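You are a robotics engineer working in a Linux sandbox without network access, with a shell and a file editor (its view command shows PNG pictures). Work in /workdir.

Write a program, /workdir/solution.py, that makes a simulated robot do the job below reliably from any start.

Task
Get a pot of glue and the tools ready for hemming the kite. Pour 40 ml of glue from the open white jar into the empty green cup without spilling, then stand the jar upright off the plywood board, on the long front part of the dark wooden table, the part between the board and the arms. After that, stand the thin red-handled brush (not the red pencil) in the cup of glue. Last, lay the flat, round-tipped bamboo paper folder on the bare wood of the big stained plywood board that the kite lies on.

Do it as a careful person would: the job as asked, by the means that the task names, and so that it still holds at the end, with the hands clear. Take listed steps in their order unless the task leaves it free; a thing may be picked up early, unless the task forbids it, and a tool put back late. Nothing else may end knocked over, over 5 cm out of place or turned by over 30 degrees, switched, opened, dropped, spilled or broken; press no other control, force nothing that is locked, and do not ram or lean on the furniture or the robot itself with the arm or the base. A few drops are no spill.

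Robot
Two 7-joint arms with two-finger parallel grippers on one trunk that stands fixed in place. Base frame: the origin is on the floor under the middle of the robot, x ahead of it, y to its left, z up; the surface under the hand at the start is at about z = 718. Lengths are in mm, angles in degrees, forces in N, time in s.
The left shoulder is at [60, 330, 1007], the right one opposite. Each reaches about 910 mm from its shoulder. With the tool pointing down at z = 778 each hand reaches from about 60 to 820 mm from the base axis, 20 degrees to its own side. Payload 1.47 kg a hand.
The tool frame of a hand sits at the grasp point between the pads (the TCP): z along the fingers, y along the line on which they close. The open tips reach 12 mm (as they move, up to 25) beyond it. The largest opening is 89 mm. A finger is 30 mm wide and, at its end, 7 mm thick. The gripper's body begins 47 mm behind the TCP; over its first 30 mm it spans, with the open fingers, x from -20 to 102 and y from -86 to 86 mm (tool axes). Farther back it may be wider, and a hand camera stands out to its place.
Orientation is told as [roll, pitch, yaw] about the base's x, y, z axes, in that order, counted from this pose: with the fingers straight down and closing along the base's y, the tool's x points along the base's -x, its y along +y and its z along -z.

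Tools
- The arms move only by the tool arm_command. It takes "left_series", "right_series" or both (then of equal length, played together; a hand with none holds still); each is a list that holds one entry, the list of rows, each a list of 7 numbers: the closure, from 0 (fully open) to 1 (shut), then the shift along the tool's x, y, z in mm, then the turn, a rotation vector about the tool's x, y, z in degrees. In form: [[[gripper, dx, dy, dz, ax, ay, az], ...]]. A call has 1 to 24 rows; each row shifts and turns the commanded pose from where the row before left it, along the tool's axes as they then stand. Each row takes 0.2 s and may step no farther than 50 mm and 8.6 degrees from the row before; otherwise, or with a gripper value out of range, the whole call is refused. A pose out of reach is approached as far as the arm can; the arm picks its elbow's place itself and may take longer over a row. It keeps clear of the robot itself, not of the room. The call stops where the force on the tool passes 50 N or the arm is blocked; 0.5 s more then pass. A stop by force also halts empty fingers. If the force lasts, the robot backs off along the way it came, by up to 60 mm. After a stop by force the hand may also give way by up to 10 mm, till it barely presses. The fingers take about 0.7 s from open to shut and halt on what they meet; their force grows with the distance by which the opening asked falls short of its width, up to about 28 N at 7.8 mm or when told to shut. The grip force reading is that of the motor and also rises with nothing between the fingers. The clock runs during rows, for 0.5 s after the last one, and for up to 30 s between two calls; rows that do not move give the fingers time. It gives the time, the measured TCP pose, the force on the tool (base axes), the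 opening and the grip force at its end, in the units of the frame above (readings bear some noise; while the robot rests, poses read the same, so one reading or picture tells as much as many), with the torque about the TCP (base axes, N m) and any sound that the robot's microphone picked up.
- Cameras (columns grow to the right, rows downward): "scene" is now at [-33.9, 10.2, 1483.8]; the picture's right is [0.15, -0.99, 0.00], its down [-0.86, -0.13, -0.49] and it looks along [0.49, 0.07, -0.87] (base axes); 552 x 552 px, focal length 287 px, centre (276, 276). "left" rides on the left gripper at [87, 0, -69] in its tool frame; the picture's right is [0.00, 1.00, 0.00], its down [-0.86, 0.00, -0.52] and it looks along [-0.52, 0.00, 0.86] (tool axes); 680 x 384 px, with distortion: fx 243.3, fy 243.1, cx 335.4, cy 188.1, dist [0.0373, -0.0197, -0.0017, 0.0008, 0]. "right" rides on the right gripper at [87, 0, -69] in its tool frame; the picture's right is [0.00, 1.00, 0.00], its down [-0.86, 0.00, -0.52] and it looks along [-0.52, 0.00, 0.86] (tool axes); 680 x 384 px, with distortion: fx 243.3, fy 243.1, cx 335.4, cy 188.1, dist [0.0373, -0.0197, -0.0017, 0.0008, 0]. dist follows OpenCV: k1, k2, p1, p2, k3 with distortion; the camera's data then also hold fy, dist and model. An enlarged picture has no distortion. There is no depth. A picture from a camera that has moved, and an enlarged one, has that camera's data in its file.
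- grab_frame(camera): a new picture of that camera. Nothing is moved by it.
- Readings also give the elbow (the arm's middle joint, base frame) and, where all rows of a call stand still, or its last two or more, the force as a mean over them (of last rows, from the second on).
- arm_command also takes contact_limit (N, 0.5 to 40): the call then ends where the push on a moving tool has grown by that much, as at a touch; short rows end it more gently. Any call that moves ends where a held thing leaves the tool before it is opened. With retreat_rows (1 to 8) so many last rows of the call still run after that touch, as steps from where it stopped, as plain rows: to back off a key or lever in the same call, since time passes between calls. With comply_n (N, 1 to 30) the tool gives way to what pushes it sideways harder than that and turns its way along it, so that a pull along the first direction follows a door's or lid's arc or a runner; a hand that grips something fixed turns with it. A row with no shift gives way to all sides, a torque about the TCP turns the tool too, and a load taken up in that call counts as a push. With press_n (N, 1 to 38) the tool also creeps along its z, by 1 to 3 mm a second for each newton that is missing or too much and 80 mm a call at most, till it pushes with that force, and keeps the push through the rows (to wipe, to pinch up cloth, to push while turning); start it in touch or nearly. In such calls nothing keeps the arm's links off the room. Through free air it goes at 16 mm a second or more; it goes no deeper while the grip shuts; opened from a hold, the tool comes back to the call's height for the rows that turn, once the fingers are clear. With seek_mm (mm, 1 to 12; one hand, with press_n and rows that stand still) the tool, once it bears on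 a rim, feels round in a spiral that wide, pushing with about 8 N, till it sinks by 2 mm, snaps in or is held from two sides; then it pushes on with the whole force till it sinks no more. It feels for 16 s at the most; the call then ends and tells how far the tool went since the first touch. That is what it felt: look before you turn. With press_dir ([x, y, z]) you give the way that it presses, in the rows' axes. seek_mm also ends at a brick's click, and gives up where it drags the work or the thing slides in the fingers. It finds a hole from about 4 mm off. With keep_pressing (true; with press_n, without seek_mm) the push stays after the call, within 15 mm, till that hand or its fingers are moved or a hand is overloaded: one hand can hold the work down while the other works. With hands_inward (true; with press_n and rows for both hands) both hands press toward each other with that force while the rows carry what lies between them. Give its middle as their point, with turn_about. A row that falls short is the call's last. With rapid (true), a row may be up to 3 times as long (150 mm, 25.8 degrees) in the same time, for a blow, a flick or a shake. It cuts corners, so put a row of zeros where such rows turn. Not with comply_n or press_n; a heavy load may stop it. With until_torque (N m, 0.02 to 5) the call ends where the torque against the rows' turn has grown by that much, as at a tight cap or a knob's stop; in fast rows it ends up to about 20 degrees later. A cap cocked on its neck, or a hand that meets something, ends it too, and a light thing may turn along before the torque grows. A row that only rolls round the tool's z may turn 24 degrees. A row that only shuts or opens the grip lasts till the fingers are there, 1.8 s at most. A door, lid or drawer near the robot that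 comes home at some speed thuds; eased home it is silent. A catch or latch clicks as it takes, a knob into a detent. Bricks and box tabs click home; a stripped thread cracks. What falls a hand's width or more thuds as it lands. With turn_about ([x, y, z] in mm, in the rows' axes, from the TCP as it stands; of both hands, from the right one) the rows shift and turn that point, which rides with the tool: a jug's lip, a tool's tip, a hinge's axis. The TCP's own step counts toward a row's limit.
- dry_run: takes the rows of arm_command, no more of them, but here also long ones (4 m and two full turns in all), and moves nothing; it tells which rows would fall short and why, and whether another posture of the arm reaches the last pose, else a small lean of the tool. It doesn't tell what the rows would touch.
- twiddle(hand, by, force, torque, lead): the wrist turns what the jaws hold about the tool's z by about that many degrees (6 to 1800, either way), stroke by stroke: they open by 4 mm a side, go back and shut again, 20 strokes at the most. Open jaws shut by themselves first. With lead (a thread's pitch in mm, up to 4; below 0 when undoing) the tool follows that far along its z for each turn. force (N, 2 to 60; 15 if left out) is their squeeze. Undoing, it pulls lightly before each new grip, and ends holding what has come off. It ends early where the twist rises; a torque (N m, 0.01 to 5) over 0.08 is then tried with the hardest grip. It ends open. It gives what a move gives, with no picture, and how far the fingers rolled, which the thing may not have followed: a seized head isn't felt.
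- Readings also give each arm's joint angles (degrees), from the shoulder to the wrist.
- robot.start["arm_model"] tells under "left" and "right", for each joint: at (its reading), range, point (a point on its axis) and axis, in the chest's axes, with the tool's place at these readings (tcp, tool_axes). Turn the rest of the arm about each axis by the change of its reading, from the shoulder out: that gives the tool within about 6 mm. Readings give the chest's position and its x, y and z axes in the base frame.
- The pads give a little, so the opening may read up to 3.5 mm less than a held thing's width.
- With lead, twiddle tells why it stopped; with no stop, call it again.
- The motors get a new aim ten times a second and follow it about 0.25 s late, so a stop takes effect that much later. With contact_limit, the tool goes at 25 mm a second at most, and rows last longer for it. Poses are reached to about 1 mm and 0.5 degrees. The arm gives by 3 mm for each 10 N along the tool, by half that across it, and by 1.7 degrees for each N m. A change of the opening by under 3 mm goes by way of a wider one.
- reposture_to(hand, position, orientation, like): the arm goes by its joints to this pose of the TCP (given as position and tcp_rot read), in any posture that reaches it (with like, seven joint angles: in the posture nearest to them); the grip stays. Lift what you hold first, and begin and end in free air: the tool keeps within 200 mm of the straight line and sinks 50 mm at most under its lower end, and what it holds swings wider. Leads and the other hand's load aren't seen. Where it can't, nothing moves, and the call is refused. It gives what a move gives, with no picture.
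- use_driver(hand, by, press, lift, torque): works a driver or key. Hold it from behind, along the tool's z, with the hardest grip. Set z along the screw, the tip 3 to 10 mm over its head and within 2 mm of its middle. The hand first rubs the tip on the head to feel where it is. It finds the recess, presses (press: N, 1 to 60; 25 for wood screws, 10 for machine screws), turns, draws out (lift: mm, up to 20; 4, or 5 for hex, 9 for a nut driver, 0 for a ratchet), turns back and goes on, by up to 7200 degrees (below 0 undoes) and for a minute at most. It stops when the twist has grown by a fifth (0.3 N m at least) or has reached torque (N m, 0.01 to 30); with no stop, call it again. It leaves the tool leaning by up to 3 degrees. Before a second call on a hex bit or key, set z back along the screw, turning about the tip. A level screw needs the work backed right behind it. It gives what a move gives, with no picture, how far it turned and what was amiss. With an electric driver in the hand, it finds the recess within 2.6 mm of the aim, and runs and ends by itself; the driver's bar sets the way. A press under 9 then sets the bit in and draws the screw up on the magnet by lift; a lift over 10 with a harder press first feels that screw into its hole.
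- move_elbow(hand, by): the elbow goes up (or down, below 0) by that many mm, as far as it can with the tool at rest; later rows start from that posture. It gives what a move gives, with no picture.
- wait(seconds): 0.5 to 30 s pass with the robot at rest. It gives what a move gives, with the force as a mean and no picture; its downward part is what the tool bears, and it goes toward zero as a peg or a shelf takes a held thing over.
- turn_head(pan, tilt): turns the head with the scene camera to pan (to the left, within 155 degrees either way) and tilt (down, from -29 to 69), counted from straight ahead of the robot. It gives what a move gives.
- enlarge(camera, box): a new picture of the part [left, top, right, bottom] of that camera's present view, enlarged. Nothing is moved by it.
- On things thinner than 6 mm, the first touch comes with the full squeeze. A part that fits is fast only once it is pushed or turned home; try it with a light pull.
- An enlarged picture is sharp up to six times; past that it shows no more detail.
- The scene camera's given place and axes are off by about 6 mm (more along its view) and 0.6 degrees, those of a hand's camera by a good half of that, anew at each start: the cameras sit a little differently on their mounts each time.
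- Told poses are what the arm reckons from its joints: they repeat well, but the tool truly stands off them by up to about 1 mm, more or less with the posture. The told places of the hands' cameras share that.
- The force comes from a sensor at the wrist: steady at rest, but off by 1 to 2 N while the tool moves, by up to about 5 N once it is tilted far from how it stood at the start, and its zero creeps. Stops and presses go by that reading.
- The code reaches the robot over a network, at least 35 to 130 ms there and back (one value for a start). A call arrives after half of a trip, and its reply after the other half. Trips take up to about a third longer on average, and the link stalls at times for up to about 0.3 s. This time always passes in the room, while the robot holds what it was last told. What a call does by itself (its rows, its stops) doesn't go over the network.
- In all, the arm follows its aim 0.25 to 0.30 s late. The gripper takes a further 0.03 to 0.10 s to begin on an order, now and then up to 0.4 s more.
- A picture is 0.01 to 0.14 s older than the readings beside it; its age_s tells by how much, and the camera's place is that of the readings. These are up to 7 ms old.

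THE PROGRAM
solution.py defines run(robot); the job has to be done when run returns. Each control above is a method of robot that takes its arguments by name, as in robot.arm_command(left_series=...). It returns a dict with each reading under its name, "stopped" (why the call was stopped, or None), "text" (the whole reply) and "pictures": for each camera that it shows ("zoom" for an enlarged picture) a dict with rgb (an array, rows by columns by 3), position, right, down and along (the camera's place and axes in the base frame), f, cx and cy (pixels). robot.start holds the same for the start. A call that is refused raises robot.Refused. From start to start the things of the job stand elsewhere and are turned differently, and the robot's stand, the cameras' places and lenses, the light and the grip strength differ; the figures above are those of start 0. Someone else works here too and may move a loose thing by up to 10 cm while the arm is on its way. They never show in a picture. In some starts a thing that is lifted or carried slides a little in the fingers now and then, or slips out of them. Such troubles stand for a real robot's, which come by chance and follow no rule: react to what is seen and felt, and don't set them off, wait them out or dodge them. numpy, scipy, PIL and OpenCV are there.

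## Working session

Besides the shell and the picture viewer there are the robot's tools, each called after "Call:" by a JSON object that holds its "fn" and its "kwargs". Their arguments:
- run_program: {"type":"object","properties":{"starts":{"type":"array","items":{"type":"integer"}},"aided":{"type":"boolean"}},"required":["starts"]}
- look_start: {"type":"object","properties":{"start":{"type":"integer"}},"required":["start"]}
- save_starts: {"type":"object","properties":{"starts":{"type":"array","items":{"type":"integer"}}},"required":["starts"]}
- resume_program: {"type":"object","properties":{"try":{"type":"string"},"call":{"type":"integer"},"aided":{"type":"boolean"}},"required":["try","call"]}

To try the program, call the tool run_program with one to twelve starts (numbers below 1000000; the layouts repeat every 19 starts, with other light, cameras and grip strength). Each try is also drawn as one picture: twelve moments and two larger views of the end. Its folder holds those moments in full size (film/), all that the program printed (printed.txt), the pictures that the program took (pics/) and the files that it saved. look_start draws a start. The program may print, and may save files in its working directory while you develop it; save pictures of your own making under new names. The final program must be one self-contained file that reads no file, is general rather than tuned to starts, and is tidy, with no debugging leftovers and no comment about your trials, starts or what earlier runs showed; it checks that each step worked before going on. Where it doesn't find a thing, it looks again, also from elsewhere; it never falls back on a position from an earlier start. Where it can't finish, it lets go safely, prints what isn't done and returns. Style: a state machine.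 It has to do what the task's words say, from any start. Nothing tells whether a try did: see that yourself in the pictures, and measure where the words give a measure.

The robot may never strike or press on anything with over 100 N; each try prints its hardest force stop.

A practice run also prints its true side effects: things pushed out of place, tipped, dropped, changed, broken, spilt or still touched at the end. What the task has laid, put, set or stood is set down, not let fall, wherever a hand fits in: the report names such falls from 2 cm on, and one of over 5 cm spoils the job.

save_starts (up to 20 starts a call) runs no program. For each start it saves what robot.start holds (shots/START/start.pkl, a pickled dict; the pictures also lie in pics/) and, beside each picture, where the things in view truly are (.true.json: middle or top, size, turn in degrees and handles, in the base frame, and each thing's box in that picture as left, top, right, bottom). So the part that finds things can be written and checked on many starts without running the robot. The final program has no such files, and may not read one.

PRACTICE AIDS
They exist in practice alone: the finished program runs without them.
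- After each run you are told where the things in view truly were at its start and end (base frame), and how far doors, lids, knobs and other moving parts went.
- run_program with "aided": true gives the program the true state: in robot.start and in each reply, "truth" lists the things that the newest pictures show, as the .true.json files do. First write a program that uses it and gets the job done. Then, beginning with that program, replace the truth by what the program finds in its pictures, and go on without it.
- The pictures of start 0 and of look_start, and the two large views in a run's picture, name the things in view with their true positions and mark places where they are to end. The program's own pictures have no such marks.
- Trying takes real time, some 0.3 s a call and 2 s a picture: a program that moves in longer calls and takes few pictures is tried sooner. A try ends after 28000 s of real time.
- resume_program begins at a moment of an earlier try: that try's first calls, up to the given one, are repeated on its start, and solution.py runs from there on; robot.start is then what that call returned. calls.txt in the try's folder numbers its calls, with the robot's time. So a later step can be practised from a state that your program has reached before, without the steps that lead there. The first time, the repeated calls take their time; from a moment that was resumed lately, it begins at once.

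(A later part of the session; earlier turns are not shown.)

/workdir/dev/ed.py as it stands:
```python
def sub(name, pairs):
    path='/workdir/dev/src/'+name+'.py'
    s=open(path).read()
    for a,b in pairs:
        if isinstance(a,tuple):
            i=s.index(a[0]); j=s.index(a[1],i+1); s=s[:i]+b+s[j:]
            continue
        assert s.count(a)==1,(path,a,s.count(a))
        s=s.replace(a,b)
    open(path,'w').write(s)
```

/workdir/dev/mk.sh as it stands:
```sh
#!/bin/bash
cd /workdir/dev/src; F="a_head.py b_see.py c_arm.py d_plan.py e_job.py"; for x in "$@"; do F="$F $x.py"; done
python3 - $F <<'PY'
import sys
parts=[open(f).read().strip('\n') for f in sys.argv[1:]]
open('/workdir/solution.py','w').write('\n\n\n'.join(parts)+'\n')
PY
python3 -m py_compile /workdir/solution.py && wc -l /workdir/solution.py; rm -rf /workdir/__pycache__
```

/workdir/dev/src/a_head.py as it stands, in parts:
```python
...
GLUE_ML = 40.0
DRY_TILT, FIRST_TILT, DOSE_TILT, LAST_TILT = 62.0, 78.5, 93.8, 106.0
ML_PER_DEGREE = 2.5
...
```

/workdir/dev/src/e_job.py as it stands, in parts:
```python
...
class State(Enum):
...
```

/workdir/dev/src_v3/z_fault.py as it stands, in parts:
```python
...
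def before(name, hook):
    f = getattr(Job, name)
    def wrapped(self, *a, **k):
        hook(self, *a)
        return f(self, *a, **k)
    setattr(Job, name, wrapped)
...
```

```bash
cd /workdir && cat dev/src/b_see.py
```

```text
# ---------------------------------------------------------------- pictures

class Picture:
    """A pinhole picture that is sampled at points of the room."""

    def __init__(self, shot):
        self.rgb = np.asarray(shot["rgb"], np.float32)
        self.position = np.array(shot["position"], float)
        self.axes = np.column_stack([shot["right"], shot["down"], shot["along"]]).astype(float)
        self.f = float(shot["f"])
        self.centre = np.array([shot["cx"], shot["cy"]], float)

    def project(self, points):
        local = (np.asarray(points) - self.position) @ self.axes
        return self.centre + self.f * local[..., :2] / np.maximum(local[..., 2:], 1.0)

    def shows(self, points):
        uv = self.project(points)
        return np.all((uv > 1) & (uv < np.array(self.rgb.shape[1::-1]) - 2), -1)

    def behind(self, point, z):
        """The point at the height z that lies in the same line of sight."""
        return self.position + (point - self.position) * (z - self.position[2]) / (point[2] - self.position[2])

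    def sample(self, points):
        """The colours at a grid of points; outside the picture they are those of its border."""
        uv = np.clip(self.project(points), -9, 2000).astype(np.float32)
        return cv2.remap(self.rgb, uv, None, cv2.INTER_LINEAR, borderMode=cv2.BORDER_REPLICATE)


def redness(rgb):
    """About 0.8 for the brush, 0.2 for wood, 0 for paper and glue, -0.8 for the cup."""
    return np.log((rgb[..., 0] + 4) / (rgb[..., 1] + 4))


def yellowness(rgb):
    """About 0.3 for wood and bamboo, 0 for paper, metal, the jar and the cup."""
    return np.log((rgb[..., 1] + 4) / (rgb[..., 2] + 4))


def paleness(rgb):
    return np.log(rgb[..., 2] + 8)


def greenness(rgb):
    """From 0 to 1: how much a colour is the cup's."""
    return np.clip((-0.1 - redness(rgb)) / 0.35, 0, 1) * np.clip((0.27 - abs(yellowness(rgb))) / 0.1, 0, 1)


def is_red(rgb):
    return (redness(rgb) > 0.5) & (yellowness(rgb) < 0.55) & (rgb[..., 0] > 30)


def grid(centre, along, halves, step):
    """A level rectangle of points: rows follow each other along `along`, columns to its left."""
    a, b = (np.arange(-round(half / step), round(half / step) + 1) * step for half in halves)
    return centre + a[:, None, None] * along + b[:, None] * np.cross(UP, along)


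def chart(area, z, step):
    return grid(at_height(area.mean(0), z), level(0), (area[1] - area[0])[:2] / 2, step)


def ring_mean(image, inner, outer, step):
    reach = math.ceil(outer / step)
    radius = np.hypot(*np.mgrid[-reach:reach + 1, -reach:reach + 1]) * step
    kernel = ((radius >= inner) & (radius <= outer)).astype(np.float32)
    return cv2.filter2D(image.astype(np.float32), -1, kernel / kernel.sum(), borderType=cv2.BORDER_CONSTANT)


def peak(score):
    return np.unravel_index(np.argmax(score), score.shape)


def steepest_rise(profiles, positions, blur):
    """Where each profile rises most steeply, and by how much it rises there."""
    slope = ndimage.gaussian_filter1d(profiles, blur, axis=1, order=1, mode="nearest")
    at = np.clip(slope.argmax(1), 1, len(positions) - 2)
    before, top, after = (slope[np.arange(len(slope)), at + k] for k in (-1, 0, 1))
    fraction = np.clip((after - before) / np.maximum(2 * (2 * top - before - after), 1e-9), -1, 1)
    return np.interp(at + fraction, np.arange(len(positions)), positions), top * blur * 2.5


def fit_circle(picture, channel, least, centre, radius, reaches):
    """Fit a level circle to the edge where the channel rises outward; give its centre and the share seen.

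    The circle's distance from the camera follows from its size in the picture.
    """
    angles = around(90)
    outward = circle(np.zeros(3), 1.0, angles)
    share, expected = 0.0, np.linalg.norm(centre - picture.position)
    for reach in reaches:
        distance = np.linalg.norm(centre - picture.position)
        radii = radius + np.linspace(-reach, reach, 41)
        points = centre + radii[:, None] * outward[:, None]
        blur = max(0.5, distance / picture.f) * 20 / reach
        edge, rise = steepest_rise(channel(picture.sample(points)), radii, min(blur, 8))
        good = (rise > least) & (abs(edge - radius) < 0.9 * reach) & picture.shows(points).all(1)
        if good.sum() < 20:
            return centre, 0.0
        found = (edge[:, None] * outward)[good, :2]

        def misfit(v):
            return np.linalg.norm(found - v[:2], axis=1) - radius - v[2]

        shift = least_squares(misfit, np.zeros(3), loss="cauchy", f_scale=0.12 * reach).x
        share = np.sum(abs(misfit(shift)) < 1.3) / len(angles)
        centre = picture.position + (centre + [*shift[:2], 0] - picture.position) * radius / (radius + shift[2])
    return centre, share * (abs(np.linalg.norm(centre - picture.position) / expected - 1) < 0.15)


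# ---------------------------------------------------------------- the things

def find_rim(picture, near):
    rim, share = fit_circle(picture, lambda rgb: -greenness(rgb), 0.35, near, CUP_RIM, (9, 5, 3))
    return rim if share > 0.3 else None


def find_cup(picture, area):
    """A green ring at the height of the rim, with no green around its far side."""
    points = chart(area, TABLE_Z + CUP_HEIGHT, 2)
    green = greenness(picture.sample(points)) * picture.shows(points)
    score = ring_mean(green, 31, 36, 2) - 0.6 * ring_mean(green, 41, 47, 2)
    best = peak(score)
    rim = find_rim(picture, points[best]) if score[best] > 0.35 else None
    return None if rim is None else Thing(picture.behind(rim, TABLE_Z + CUP_HEIGHT) - CUP_HEIGHT * UP)


def jar_likeness(picture, mouths):
    """How well a white ring around a grey hollow shows at each of the places."""
    angles = around(16)
    shape = np.vstack([circle(np.zeros(3), radius, angles) for radius in (JAR_MOUTH - 2.3, 18.0, 8.0)])
    rgb = picture.sample(mouths[:, None] + shape)
    ring, hollow = paleness(rgb[:, :16]), paleness(rgb[:, 16:32])
    tint = np.maximum(abs(redness(rgb) - 0.02) - 0.09, 0) + np.maximum(abs(yellowness(rgb) - 0.06) - 0.13, 0)
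    darkness = np.maximum(np.median(ring, 1) - np.median(paleness(rgb[:, 16:]), 1) - 1.3, 0)
    return np.sort(np.clip(ring - hollow, -0.3, 0.5), 1)[:, :12].mean(1) - 5 * tint.mean(1) - darkness


def find_jar(picture, area):
    points = chart(area, BOARD_Z + JAR_HEIGHT - 1, 2)
    rgb = picture.sample(points)
    white = (rgb[..., 2] > 95) & (yellowness(rgb) < 0.17) & (abs(redness(rgb)) < 0.17) & picture.shows(points)
    mouths = points[ring_mean(white, 23, 29, 2) > 0.6]
    if not len(mouths):
        return None
    score = np.concatenate([jar_likeness(picture, part) for part in np.array_split(mouths, 1 + len(mouths) // 20000)])
    if score.max() < 0.1:
        return None
    mouth, share = fit_circle(picture, paleness, 0.12, mouths[score.argmax()], JAR_BORE, (5, 3))
    if share < max(0.4, 0.1 / score.max()):
        return None
    return Thing(picture.behind(mouth, BOARD_Z - 1 + JAR_HEIGHT) - JAR_HEIGHT * UP)


def ferrule_likeness(picture, end, outward):
    """How well a grey ferrule and tan bristles go on from an end of the red handle."""
    def colour(ahead, aside):
        patch = grid(end + ahead * outward + aside * np.cross(UP, outward), outward, (5, 2), 1)
        return np.median(picture.sample(patch), (0, 1))

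    def standing_out(ahead):
        return min(np.abs(np.log((colour(ahead, 0) + 4) / (colour(ahead, aside) + 4))).max() for aside in (-12, 12))

    ferrule, bristles = colour(9, 0), colour(27, 0)
    grey = 0.2 - abs(yellowness(ferrule) - 0.02) - abs(redness(ferrule) - 0.02)
    tan = min(yellowness(bristles) - 0.1, redness(bristles), 0.3 - redness(bristles), paleness(bristles) - 3.8)
    return min(grey, 0.15) + min(tan, 0.05) + 0.3 * min(standing_out(9), 0.3) + 0.3 * min(standing_out(27), 0.2)


def find_brush(picture, area):
    """A thin red rod, no longer than the handle, with a ferrule and bristles at one end."""
    points = chart(area, BOARD_Z + 4, 1)
    rgb = cv2.GaussianBlur(picture.sample(points), (0, 0), 1)
    red = is_red(rgb) & picture.shows(points)
    labels, _ = ndimage.label(cv2.dilate(red.astype(np.uint8), np.ones((7, 7), np.uint8)))
    brushes = []
    for number, box in enumerate(ndimage.find_objects(labels), 1):
        rod = points[box][red[box] & (labels[box] == number)]
        if len(rod) < 120:
            continue
        middle = rod.mean(0)
        along, across, _ = np.linalg.svd(rod - middle, full_matrices=False)[2]
        low, high = np.percentile((rod - middle) @ along, [0.3, 99.7])
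        if 40 < high - low < BRUSH_HANDLE + 12 and np.std((rod - middle) @ across) < 4:
            for end, outward in ((middle + high * along, along), (middle + low * along, -along)):
                likeness = ferrule_likeness(picture, end, outward)
                if likeness > 0.05:
                    brush = Thing(end - (BRUSH_HANDLE - BRUSH_LENGTH / 2) * outward, outward)
                    brushes.append((likeness + (high - low) / 1000, brush))
    return max(brushes, key=lambda brush: brush[0])[1] if brushes else None


def best_bar(picture, area, headings, step):
    """The best match of a tan bar of the folder's size that is paler than what lies around it."""
    best, bar = -np.inf, None
    half = np.linalg.norm(area[1] - area[0]) / 2 + FOLDER_LENGTH / 2
    for heading in headings:
        points = grid(at_height(area.mean(0), BOARD_Z + 5), level(heading), (half, half), step)
        rgb = picture.sample(points)

        def mean(image, length, width):
            return cv2.blur(image, (int(width / step) // 2 * 2 + 1, int(length / step) // 2 * 2 + 1))

        def at(image, along, aside=0):
            return np.roll(image, (-round(along / step), -round(aside / step)), (0, 1))

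        pale = paleness(rgb)
        inside, line, cross = mean(pale, 24, 14), mean(pale, 24, 3), mean(pale, 5, 8)
        flank = np.minimum(inside - np.maximum(at(line, 0, 14), at(line, 0, -14)), 0.6)
        flanks = np.sort([at(flank, along) for along in (-48, -24, 0, 24, 48)], 0)
        ends = np.minimum([at(cross, way * 68) - at(cross, way * 80) for way in (-1, 1)], 0.6)
        colour = mean(rgb, 120, 12)
        tint = np.maximum(abs(yellowness(colour) - 0.27) - 0.1, 0) + np.maximum(abs(redness(colour) - 0.13) - 0.1, 0)
        sharp = mean(at(line, 0, 8) + at(line, 0, -8) - at(line, 0, 14) - at(line, 0, -14), 100, 1)
        score = 0.6 * flanks[:3].mean(0) + 0.4 * ends.mean(0) + 0.05 * sharp - 5 * tint
        within = np.all((points[..., :2] >= area[0, :2]) & (points[..., :2] <= area[1, :2]), -1)
        score[~(within & picture.shows(points))] = -np.inf
        if score.max() > best:
            best, bar = score.max(), Thing(points[peak(score)], level(heading))
    return best, bar


def find_folder(picture, area):
    _, bar = best_bar(picture, area, range(0, 180, 6), 2.8)
    if bar is None:
        return None
    score, bar = best_bar(picture, square_around(bar.at, 10), heading_of(bar.along) + np.arange(-4.5, 5, 1.5), 1)
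    return bar if score > 0.42 else None


FINDERS = {"cup": find_cup, "jar": find_jar, "brush": find_brush, "folder": find_folder}


# ---------------------------------------------------------------- glue, holds and surfaces

def cup_bore(z):
    return CUP_BORE_FLOOR + (z - CUP_FLOOR) * (CUP_BORE_TOP - CUP_BORE_FLOOR) / (CUP_HEIGHT - CUP_FLOOR)


def glue_in_cup(picture, rim):
    """The millilitres in the cup, from the height at which the pale glue meets the wall; None if unclear."""
    def wall(z, angles):
        return circle(rim, cup_bore(z), angles) + (z - CUP_HEIGHT)[..., None] * UP

    angles, heights = around(90), np.arange(-4, 40, 0.25)
    darkness = -np.log(picture.sample(wall(*np.meshgrid(heights, angles)))[..., 0] + 15)
    edge, rise = steepest_rise(darkness, heights, 4)
    found, outward = wall(edge, angles), circle(np.zeros(3), 1.0, angles)
    sight = picture.position - found
    sight /= sight[:, 2:]
    slant = cup_bore(1.0) - cup_bore(0.0) - np.sum(sight * outward, 1)
    past_rim = np.linalg.norm(found + sight * (CUP_HEIGHT - edge)[:, None] - rim, axis=1) < CUP_BORE_TOP - 2
    under_green = greenness(picture.sample(wall(edge + 35, angles)[None]))[0] > 0.3
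    seen = past_rim & under_green & picture.shows(found) & (slant > 0.1)
    good = seen & (rise > 0.12) & (abs(edge - 18) < 20)
    if good.sum() < 12:
        return None

    def misfit(v):
        off = ((edge - v[0]) * slant - outward[:, :2] @ v[1:])[good] / 0.3
        return np.r_[np.sign(off) * np.sqrt(np.log1p(off ** 2)) / 3, v[1:] / 0.25]

    z = least_squares(misfit, [np.median(edge[good]), 0, 0]).x[0]
    middle = (z + CUP_FLOOR) / 2
    covered = min(1.0, 0.2 + np.mean(edge[seen] > middle))
    return max(0.0, covered * math.pi * cup_bore(middle) ** 2 * (z - CUP_FLOOR) / 1000)


def is_brush_in_cup(picture, cup):
    """Whether the red handle shows in the cup's opening."""
    points = chart(square_around(cup.at, CUP_RIM), TABLE_Z + CUP_HEIGHT, 1)
    inside = np.linalg.norm(points[..., :2] - cup.at[:2], axis=-1) < CUP_BORE_TOP - 2
    return np.sum(is_red(picture.sample(points)) & inside) > 25


def find_held_jar(picture, pose):
    """The hold of a jar by the middle of its mouth, its axis running through the TCP; or None."""
    radii = np.array([JAR_BORE - 1.5, JAR_BORE + 1.5, JAR_MOUTH - 1.5, JAR_MOUTH + 1.5])
    rings = circle(np.zeros(3), radii[:, None], around(24)).reshape(-1, 3)

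    def best(dips, asides, heights):
        options = []
        for dip in dips:
            axes = tool_axes(0, dip)
            mouths = np.array(list(product([0], asides, heights)))
            pale = paleness(picture.sample(in_room(pose, (mouths[:, None] + rings) @ axes))).reshape(-1, 4, 24)
            edges = np.clip(pale[:, 1] - pale[:, 0], -0.2, 0.4) + np.clip(pale[:, 2] - pale[:, 3], -0.2, 0.4)
            score = edges.mean(1)
            options.append((score.max(), dip, *mouths[score.argmax(), 1:]))
        return max(options)

    _, dip, aside, height = best(JAR_GRIP_DIP + np.arange(-30, 31, 2), np.arange(-8, 9, 1.6), np.arange(4, 66, 2.0))
    near = np.linspace(-2, 2, 9)
    score, dip, aside, height = best(dip + near, aside + near, height + near)
    return Hold(np.array([0, aside, height]) @ tool_axes(0, dip), dip) if score > 0.35 else None


def gap_strip(pose):
    """The strip between the finger tips along which a pinched brush runs: its x values and its points."""
    xs = np.arange(-190.0, 90.0)
    return xs, in_room(pose, [[(x, y, BRUSH_DEPTH) for y in range(-14, 15)] for x in xs])


def find_held_brush(picture, pose):
    """The hold of the brush by its tip, from where the ends of its handle show between the fingers; or None."""
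    xs, strip = gap_strip(pose)
    red = (np.sum(is_red(picture.sample(strip)), 1) >= 3) & picture.shows(strip[:, 14])
    total = np.cumsum(red - 0.4)
    last = np.argmax(total - np.minimum.accumulate(total))
    first = np.argmin(total[:last + 1])
    if last - first < 70:
        return None
    eye = in_tool(pose, picture.position)
    seen = np.array([[xs[first] + 0.5, 0, BRUSH_DEPTH], [xs[last] + 0.5, 0, BRUSH_DEPTH]]) - eye

    def along(grip, dip, distances):
        return [0, 0, BRUSH_DEPTH] + np.outer(grip - np.array(distances), tool_axes(0, dip)[2])

    grip, dip = least_squares(lambda v: np.cross(along(*v, (BRUSH_HANDLE, 0)) - eye, seen)[:, 1], [BRUSH_GRIP, 0]).x
    return Hold(along(grip, dip, [BRUSH_LENGTH])[0], dip) if 5 < grip < 58 and abs(dip) < 25 else None


def is_cup_under_brush(picture, pose):
    """Whether the cup's green shows between the fingers on both sides of the brush's lower end."""
    xs, strip = gap_strip(pose)
    green = greenness(picture.sample(strip[(xs > -130) & (xs < -85)])) > 0.3
    return min(green[:, :14].mean(), green[:, 15:].mean()) > 0.1


class Surfaces:
    """Where the table and the board are bare, from a picture of the whole work area."""

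    STEP = 4

    def __init__(self, picture):
        self.points = chart(WORK_AREA, TABLE_Z + 1, self.STEP)
        rgb = cv2.medianBlur(picture.sample(self.points), 3)
        red, yellow, light = redness(rgb), yellowness(rgb), rgb[..., 1]
        light = light / np.median(light[self.points[..., 0] < FRONT_PART])
        seen = picture.shows(self.points)
        tan = seen & (red > 0) & (red < 0.5) & (yellow > 0.13) & (yellow < 0.7) & (light > 1.55)
        self.table = self.mended(seen & (red > 0.05) & (red < 0.5) & (light > 0.55) & (light < 1.6))
        self.stain = seen & (red <= 0) & (light > 0.9) & ((light < 2.4) | (yellow > 0.13))
        self.board = self.mended(tan | self.stain)
        self.black = ndimage.binary_opening(seen & (light < 0.5), np.ones((7, 7)))
        disc = (ring_mean(tan, 0, 20, self.STEP) > 0.85) & (ring_mean(self.table, 32, 44, self.STEP) > 0.75)
        discs, count = ndimage.label(disc & (self.points[..., 0] > FRONT_PART))
        self.posts = [picture.behind(self.points[discs == k + 1].mean(0), TABLE_Z + 40) for k in range(count)]

    @staticmethod
    def mended(mask):
        return ~ndimage.binary_opening(~mask, np.ones((3, 3)))

    def at(self, image, points):
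        cells = (points[..., :2] - self.points[0, 0, :2]) / self.STEP
        return ndimage.map_coordinates(image.astype(float), np.moveaxis(cells, -1, 0), order=1)

    def room(self, mask, points):
        """How far the points lie inside the mask."""
        return self.at(ndimage.distance_transform_edt(np.pad(mask, 1))[1:-1, 1:-1] * self.STEP, points)

    def columns(self):
        """The trestles' posts and black things, which may stand up from the table, as upright columns."""
        black = [(x, y, 10, TABLE_Z + 45) for x, y, _ in self.points[::5, ::5][self.black[::5, ::5]]]
        return black + [(x, y, 40, top) for x, y, top in self.posts]

    def is_on_table(self, jar):
        return jar.at[0] < FRONT_PART and self.at(self.table, circle(jar.at, JAR_RADIUS + 16, around(36))).mean() > 0.3

    def is_on_board(self, folder):
        frame = grid(folder.at, folder.along, (FOLDER_LENGTH / 2 + 8, FOLDER_WIDTH / 2 + 10), 3)
        return self.at(self.board, np.vstack([frame[0], frame[-1], frame[:, 0], frame[:, -1]])).mean() > 0.95

    def places_for_jar(self, cup, folder, side):
        """Bare places on the table's front part, beyond the cup and away from the folder; the best first."""
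        def cost(place):
            crowding = max(0, 170 - apart(place, cup.at)) + (max(0, 215 - apart(place, folder.at)) if folder else 0)
            return apart(place, cup.at + [-130, -170 * side, 0]) + 5 * crowding

        places = self.points[::8, ::8].reshape(-1, 3) - UP
        free = (self.room(self.table, places) > 65) & (places[:, 0] < FRONT_PART - 65)
        return sorted(places[free], key=cost)[:50]

    def places_on_board(self):
        """Places on the board's bare wood, well away from its edges and from what lies on it; the best first."""
        middles, options = self.points[::5, ::5].reshape(-1, 3), []
        for heading in range(0, 180, 30):
            bars = middles[:, None] + np.linspace(-0.5, 0.5, 11)[:, None] * FOLDER_LENGTH * level(heading)
            room = self.room(self.board, bars).min(1)
            stained = np.clip(35 - self.room(~self.stain, bars), 0, 25).mean(1)
            score = np.minimum(room, 55) - 2 * stained - 0.2 * np.maximum(bars[..., 0].max(1) - 740, 0)
            options += [(score[i], Thing(at_height(middles[i], BOARD_Z), level(heading))) for i in np.flatnonzero(room > 28)]
        places = []
        for _, place in sorted(options, key=lambda option: -option[0]):
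            if all(apart(place.at, other.at) > 35 or place.along @ other.along < 0.99 for other in places):
                places.append(place)
        return places[:16]
```

```bash
cd /workdir && python3 - <<'E'
import sys
sys.path.insert(0,'dev')
from ed import sub
sub('e_job',[
('''        if not self.tilts or self.glue > GLUE_ML + 4:
            return State.CHECK_LEVEL''','''        if self.deepest_tilt > self.dose_tilt or self.glue > GLUE_ML + 1:
            return State.CHECK_LEVEL'''),
('''        Glue that has once stopped clings to the lip and needs a nudge beyond that tilt to run again.
        """
        is_stalled = self.deepest_tilt > self.dose_tilt - 9
        onset = [self.dose_tilt + 6] if is_stalled else np.linspace(FIRST_TILT, self.dose_tilt, 7)
''','''        Glue that has once stopped clings to the lip and runs again only at a deeper tilt than before.
        """
        nudge = min(self.deepest_tilt, self.dose_tilt) + 6
        onset = [nudge] if nudge > self.dose_tilt else np.linspace(FIRST_TILT, self.dose_tilt, 7)
'''),
('''        self.dose_tilt += min(0.7 * (GLUE_ML - self.glue) / ML_PER_DEGREE, 5)
''','''        if not self.tilts:
            self.dose_tilt += min(0.7 * (GLUE_ML - self.glue) / ML_PER_DEGREE, 5)
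'''),
])
E
sed -n '/def bring_jar/,/def right_jar/p' dev/src/e_job.py; dev/mk.sh z_log
```

```text
    def bring_jar(self):
        arm = self.arm
        self.watch_jar()
        poses = self.choose(self.pour_routes(arm, arm.joints, arm.pose)).poses
        self.heading = facing(poses[-1])
        arm.move(*poses[:-len(POURING)], step=25, turn=7)
        self.watch_jar()
        self.confirm("cup", 120)
        self.tilt_jar(DRY_TILT, turn=5, higher=30)
        self.confirm("cup", 20)
        self.tilt_jar(DRY_TILT, turn=4)
        self.watch_jar()
        self.confirm("cup", 12)
        self.read_level()
        if self.deepest_tilt > self.dose_tilt or self.glue > GLUE_ML + 1:
            return State.CHECK_LEVEL
        self.tilts = self.pouring_tilts()
        return State.POUR

    def pouring_tilts(self):
        """Steadily on to the tilt that gives the dose, and staying there till the flow dies down.

        Glue that has once stopped clings to the lip and runs again only at a deeper tilt than before.
        """
        nudge = min(self.deepest_tilt, self.dose_tilt) + 6
        onset = [nudge] if nudge > self.dose_tilt else np.linspace(FIRST_TILT, self.dose_tilt, 7)
        return [*onset, *[self.dose_tilt] * 3]

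    def jar_tilt(self):
        return dip_of(self.arm.pose) - self.hold.dip

    def pour(self):
        """Go on to the next tilt, with an eye on the jar, the cup and the level."""
        tilt = self.tilts.pop(0)
        if self.jar_tilt() < 70:
            self.tilt_jar(70, *[on for on in (82, 90) if on < tilt - 5], tilt - 2.5, turn=3)
        self.deepest_tilt = max(self.deepest_tilt, tilt)
        self.tilt_jar(tilt, turn=1.05 if tilt > self.jar_tilt() else 4)
        self.watch_jar()
        if self.read_level() and self.glue > GLUE_ML + 14:
            self.tilts = []
        return State.POUR if self.tilts else State.CHECK_LEVEL

    def check_level(self):
        """Stop the flow and measure the glue at rest; pour more if it is too little."""
        self.tilt_jar(*[back for back in (80, 70) if back < self.jar_tilt()], DRY_TILT, turn=4)
        self.link.wait(1.5)
        if not self.read_level():
            raise Setback("the level of the glue does not show")
        if self.glue > GLUE_ML - 5:
            self.done["glue"] = True
            return State.SET_JAR_DOWN
        if self.dose_tilt > LAST_TILT:
            print("The jar gives no more glue.")
            return State.GIVE_UP
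        if not self.tilts:
            self.dose_tilt += min(0.7 * (GLUE_ML - self.glue) / ML_PER_DEGREE, 5)
        self.tilts = self.pouring_tilts()
        return State.POUR

    def right_jar(self):
1707 /workdir/solution.py
```

```bash
cd /workdir && python3 - <<'E'
import sys
sys.path.insert(0,'dev')
from ed import sub
sub('e_job',[
('''        if self.deepest_tilt > self.dose_tilt or self.glue > GLUE_ML + 1:
''','''        if not self.tilts or self.deepest_tilt > self.dose_tilt or self.glue > GLUE_ML + 1:
''')])
E
dev/mk.sh z_log
```

```text
1707 /workdir/solution.py
```

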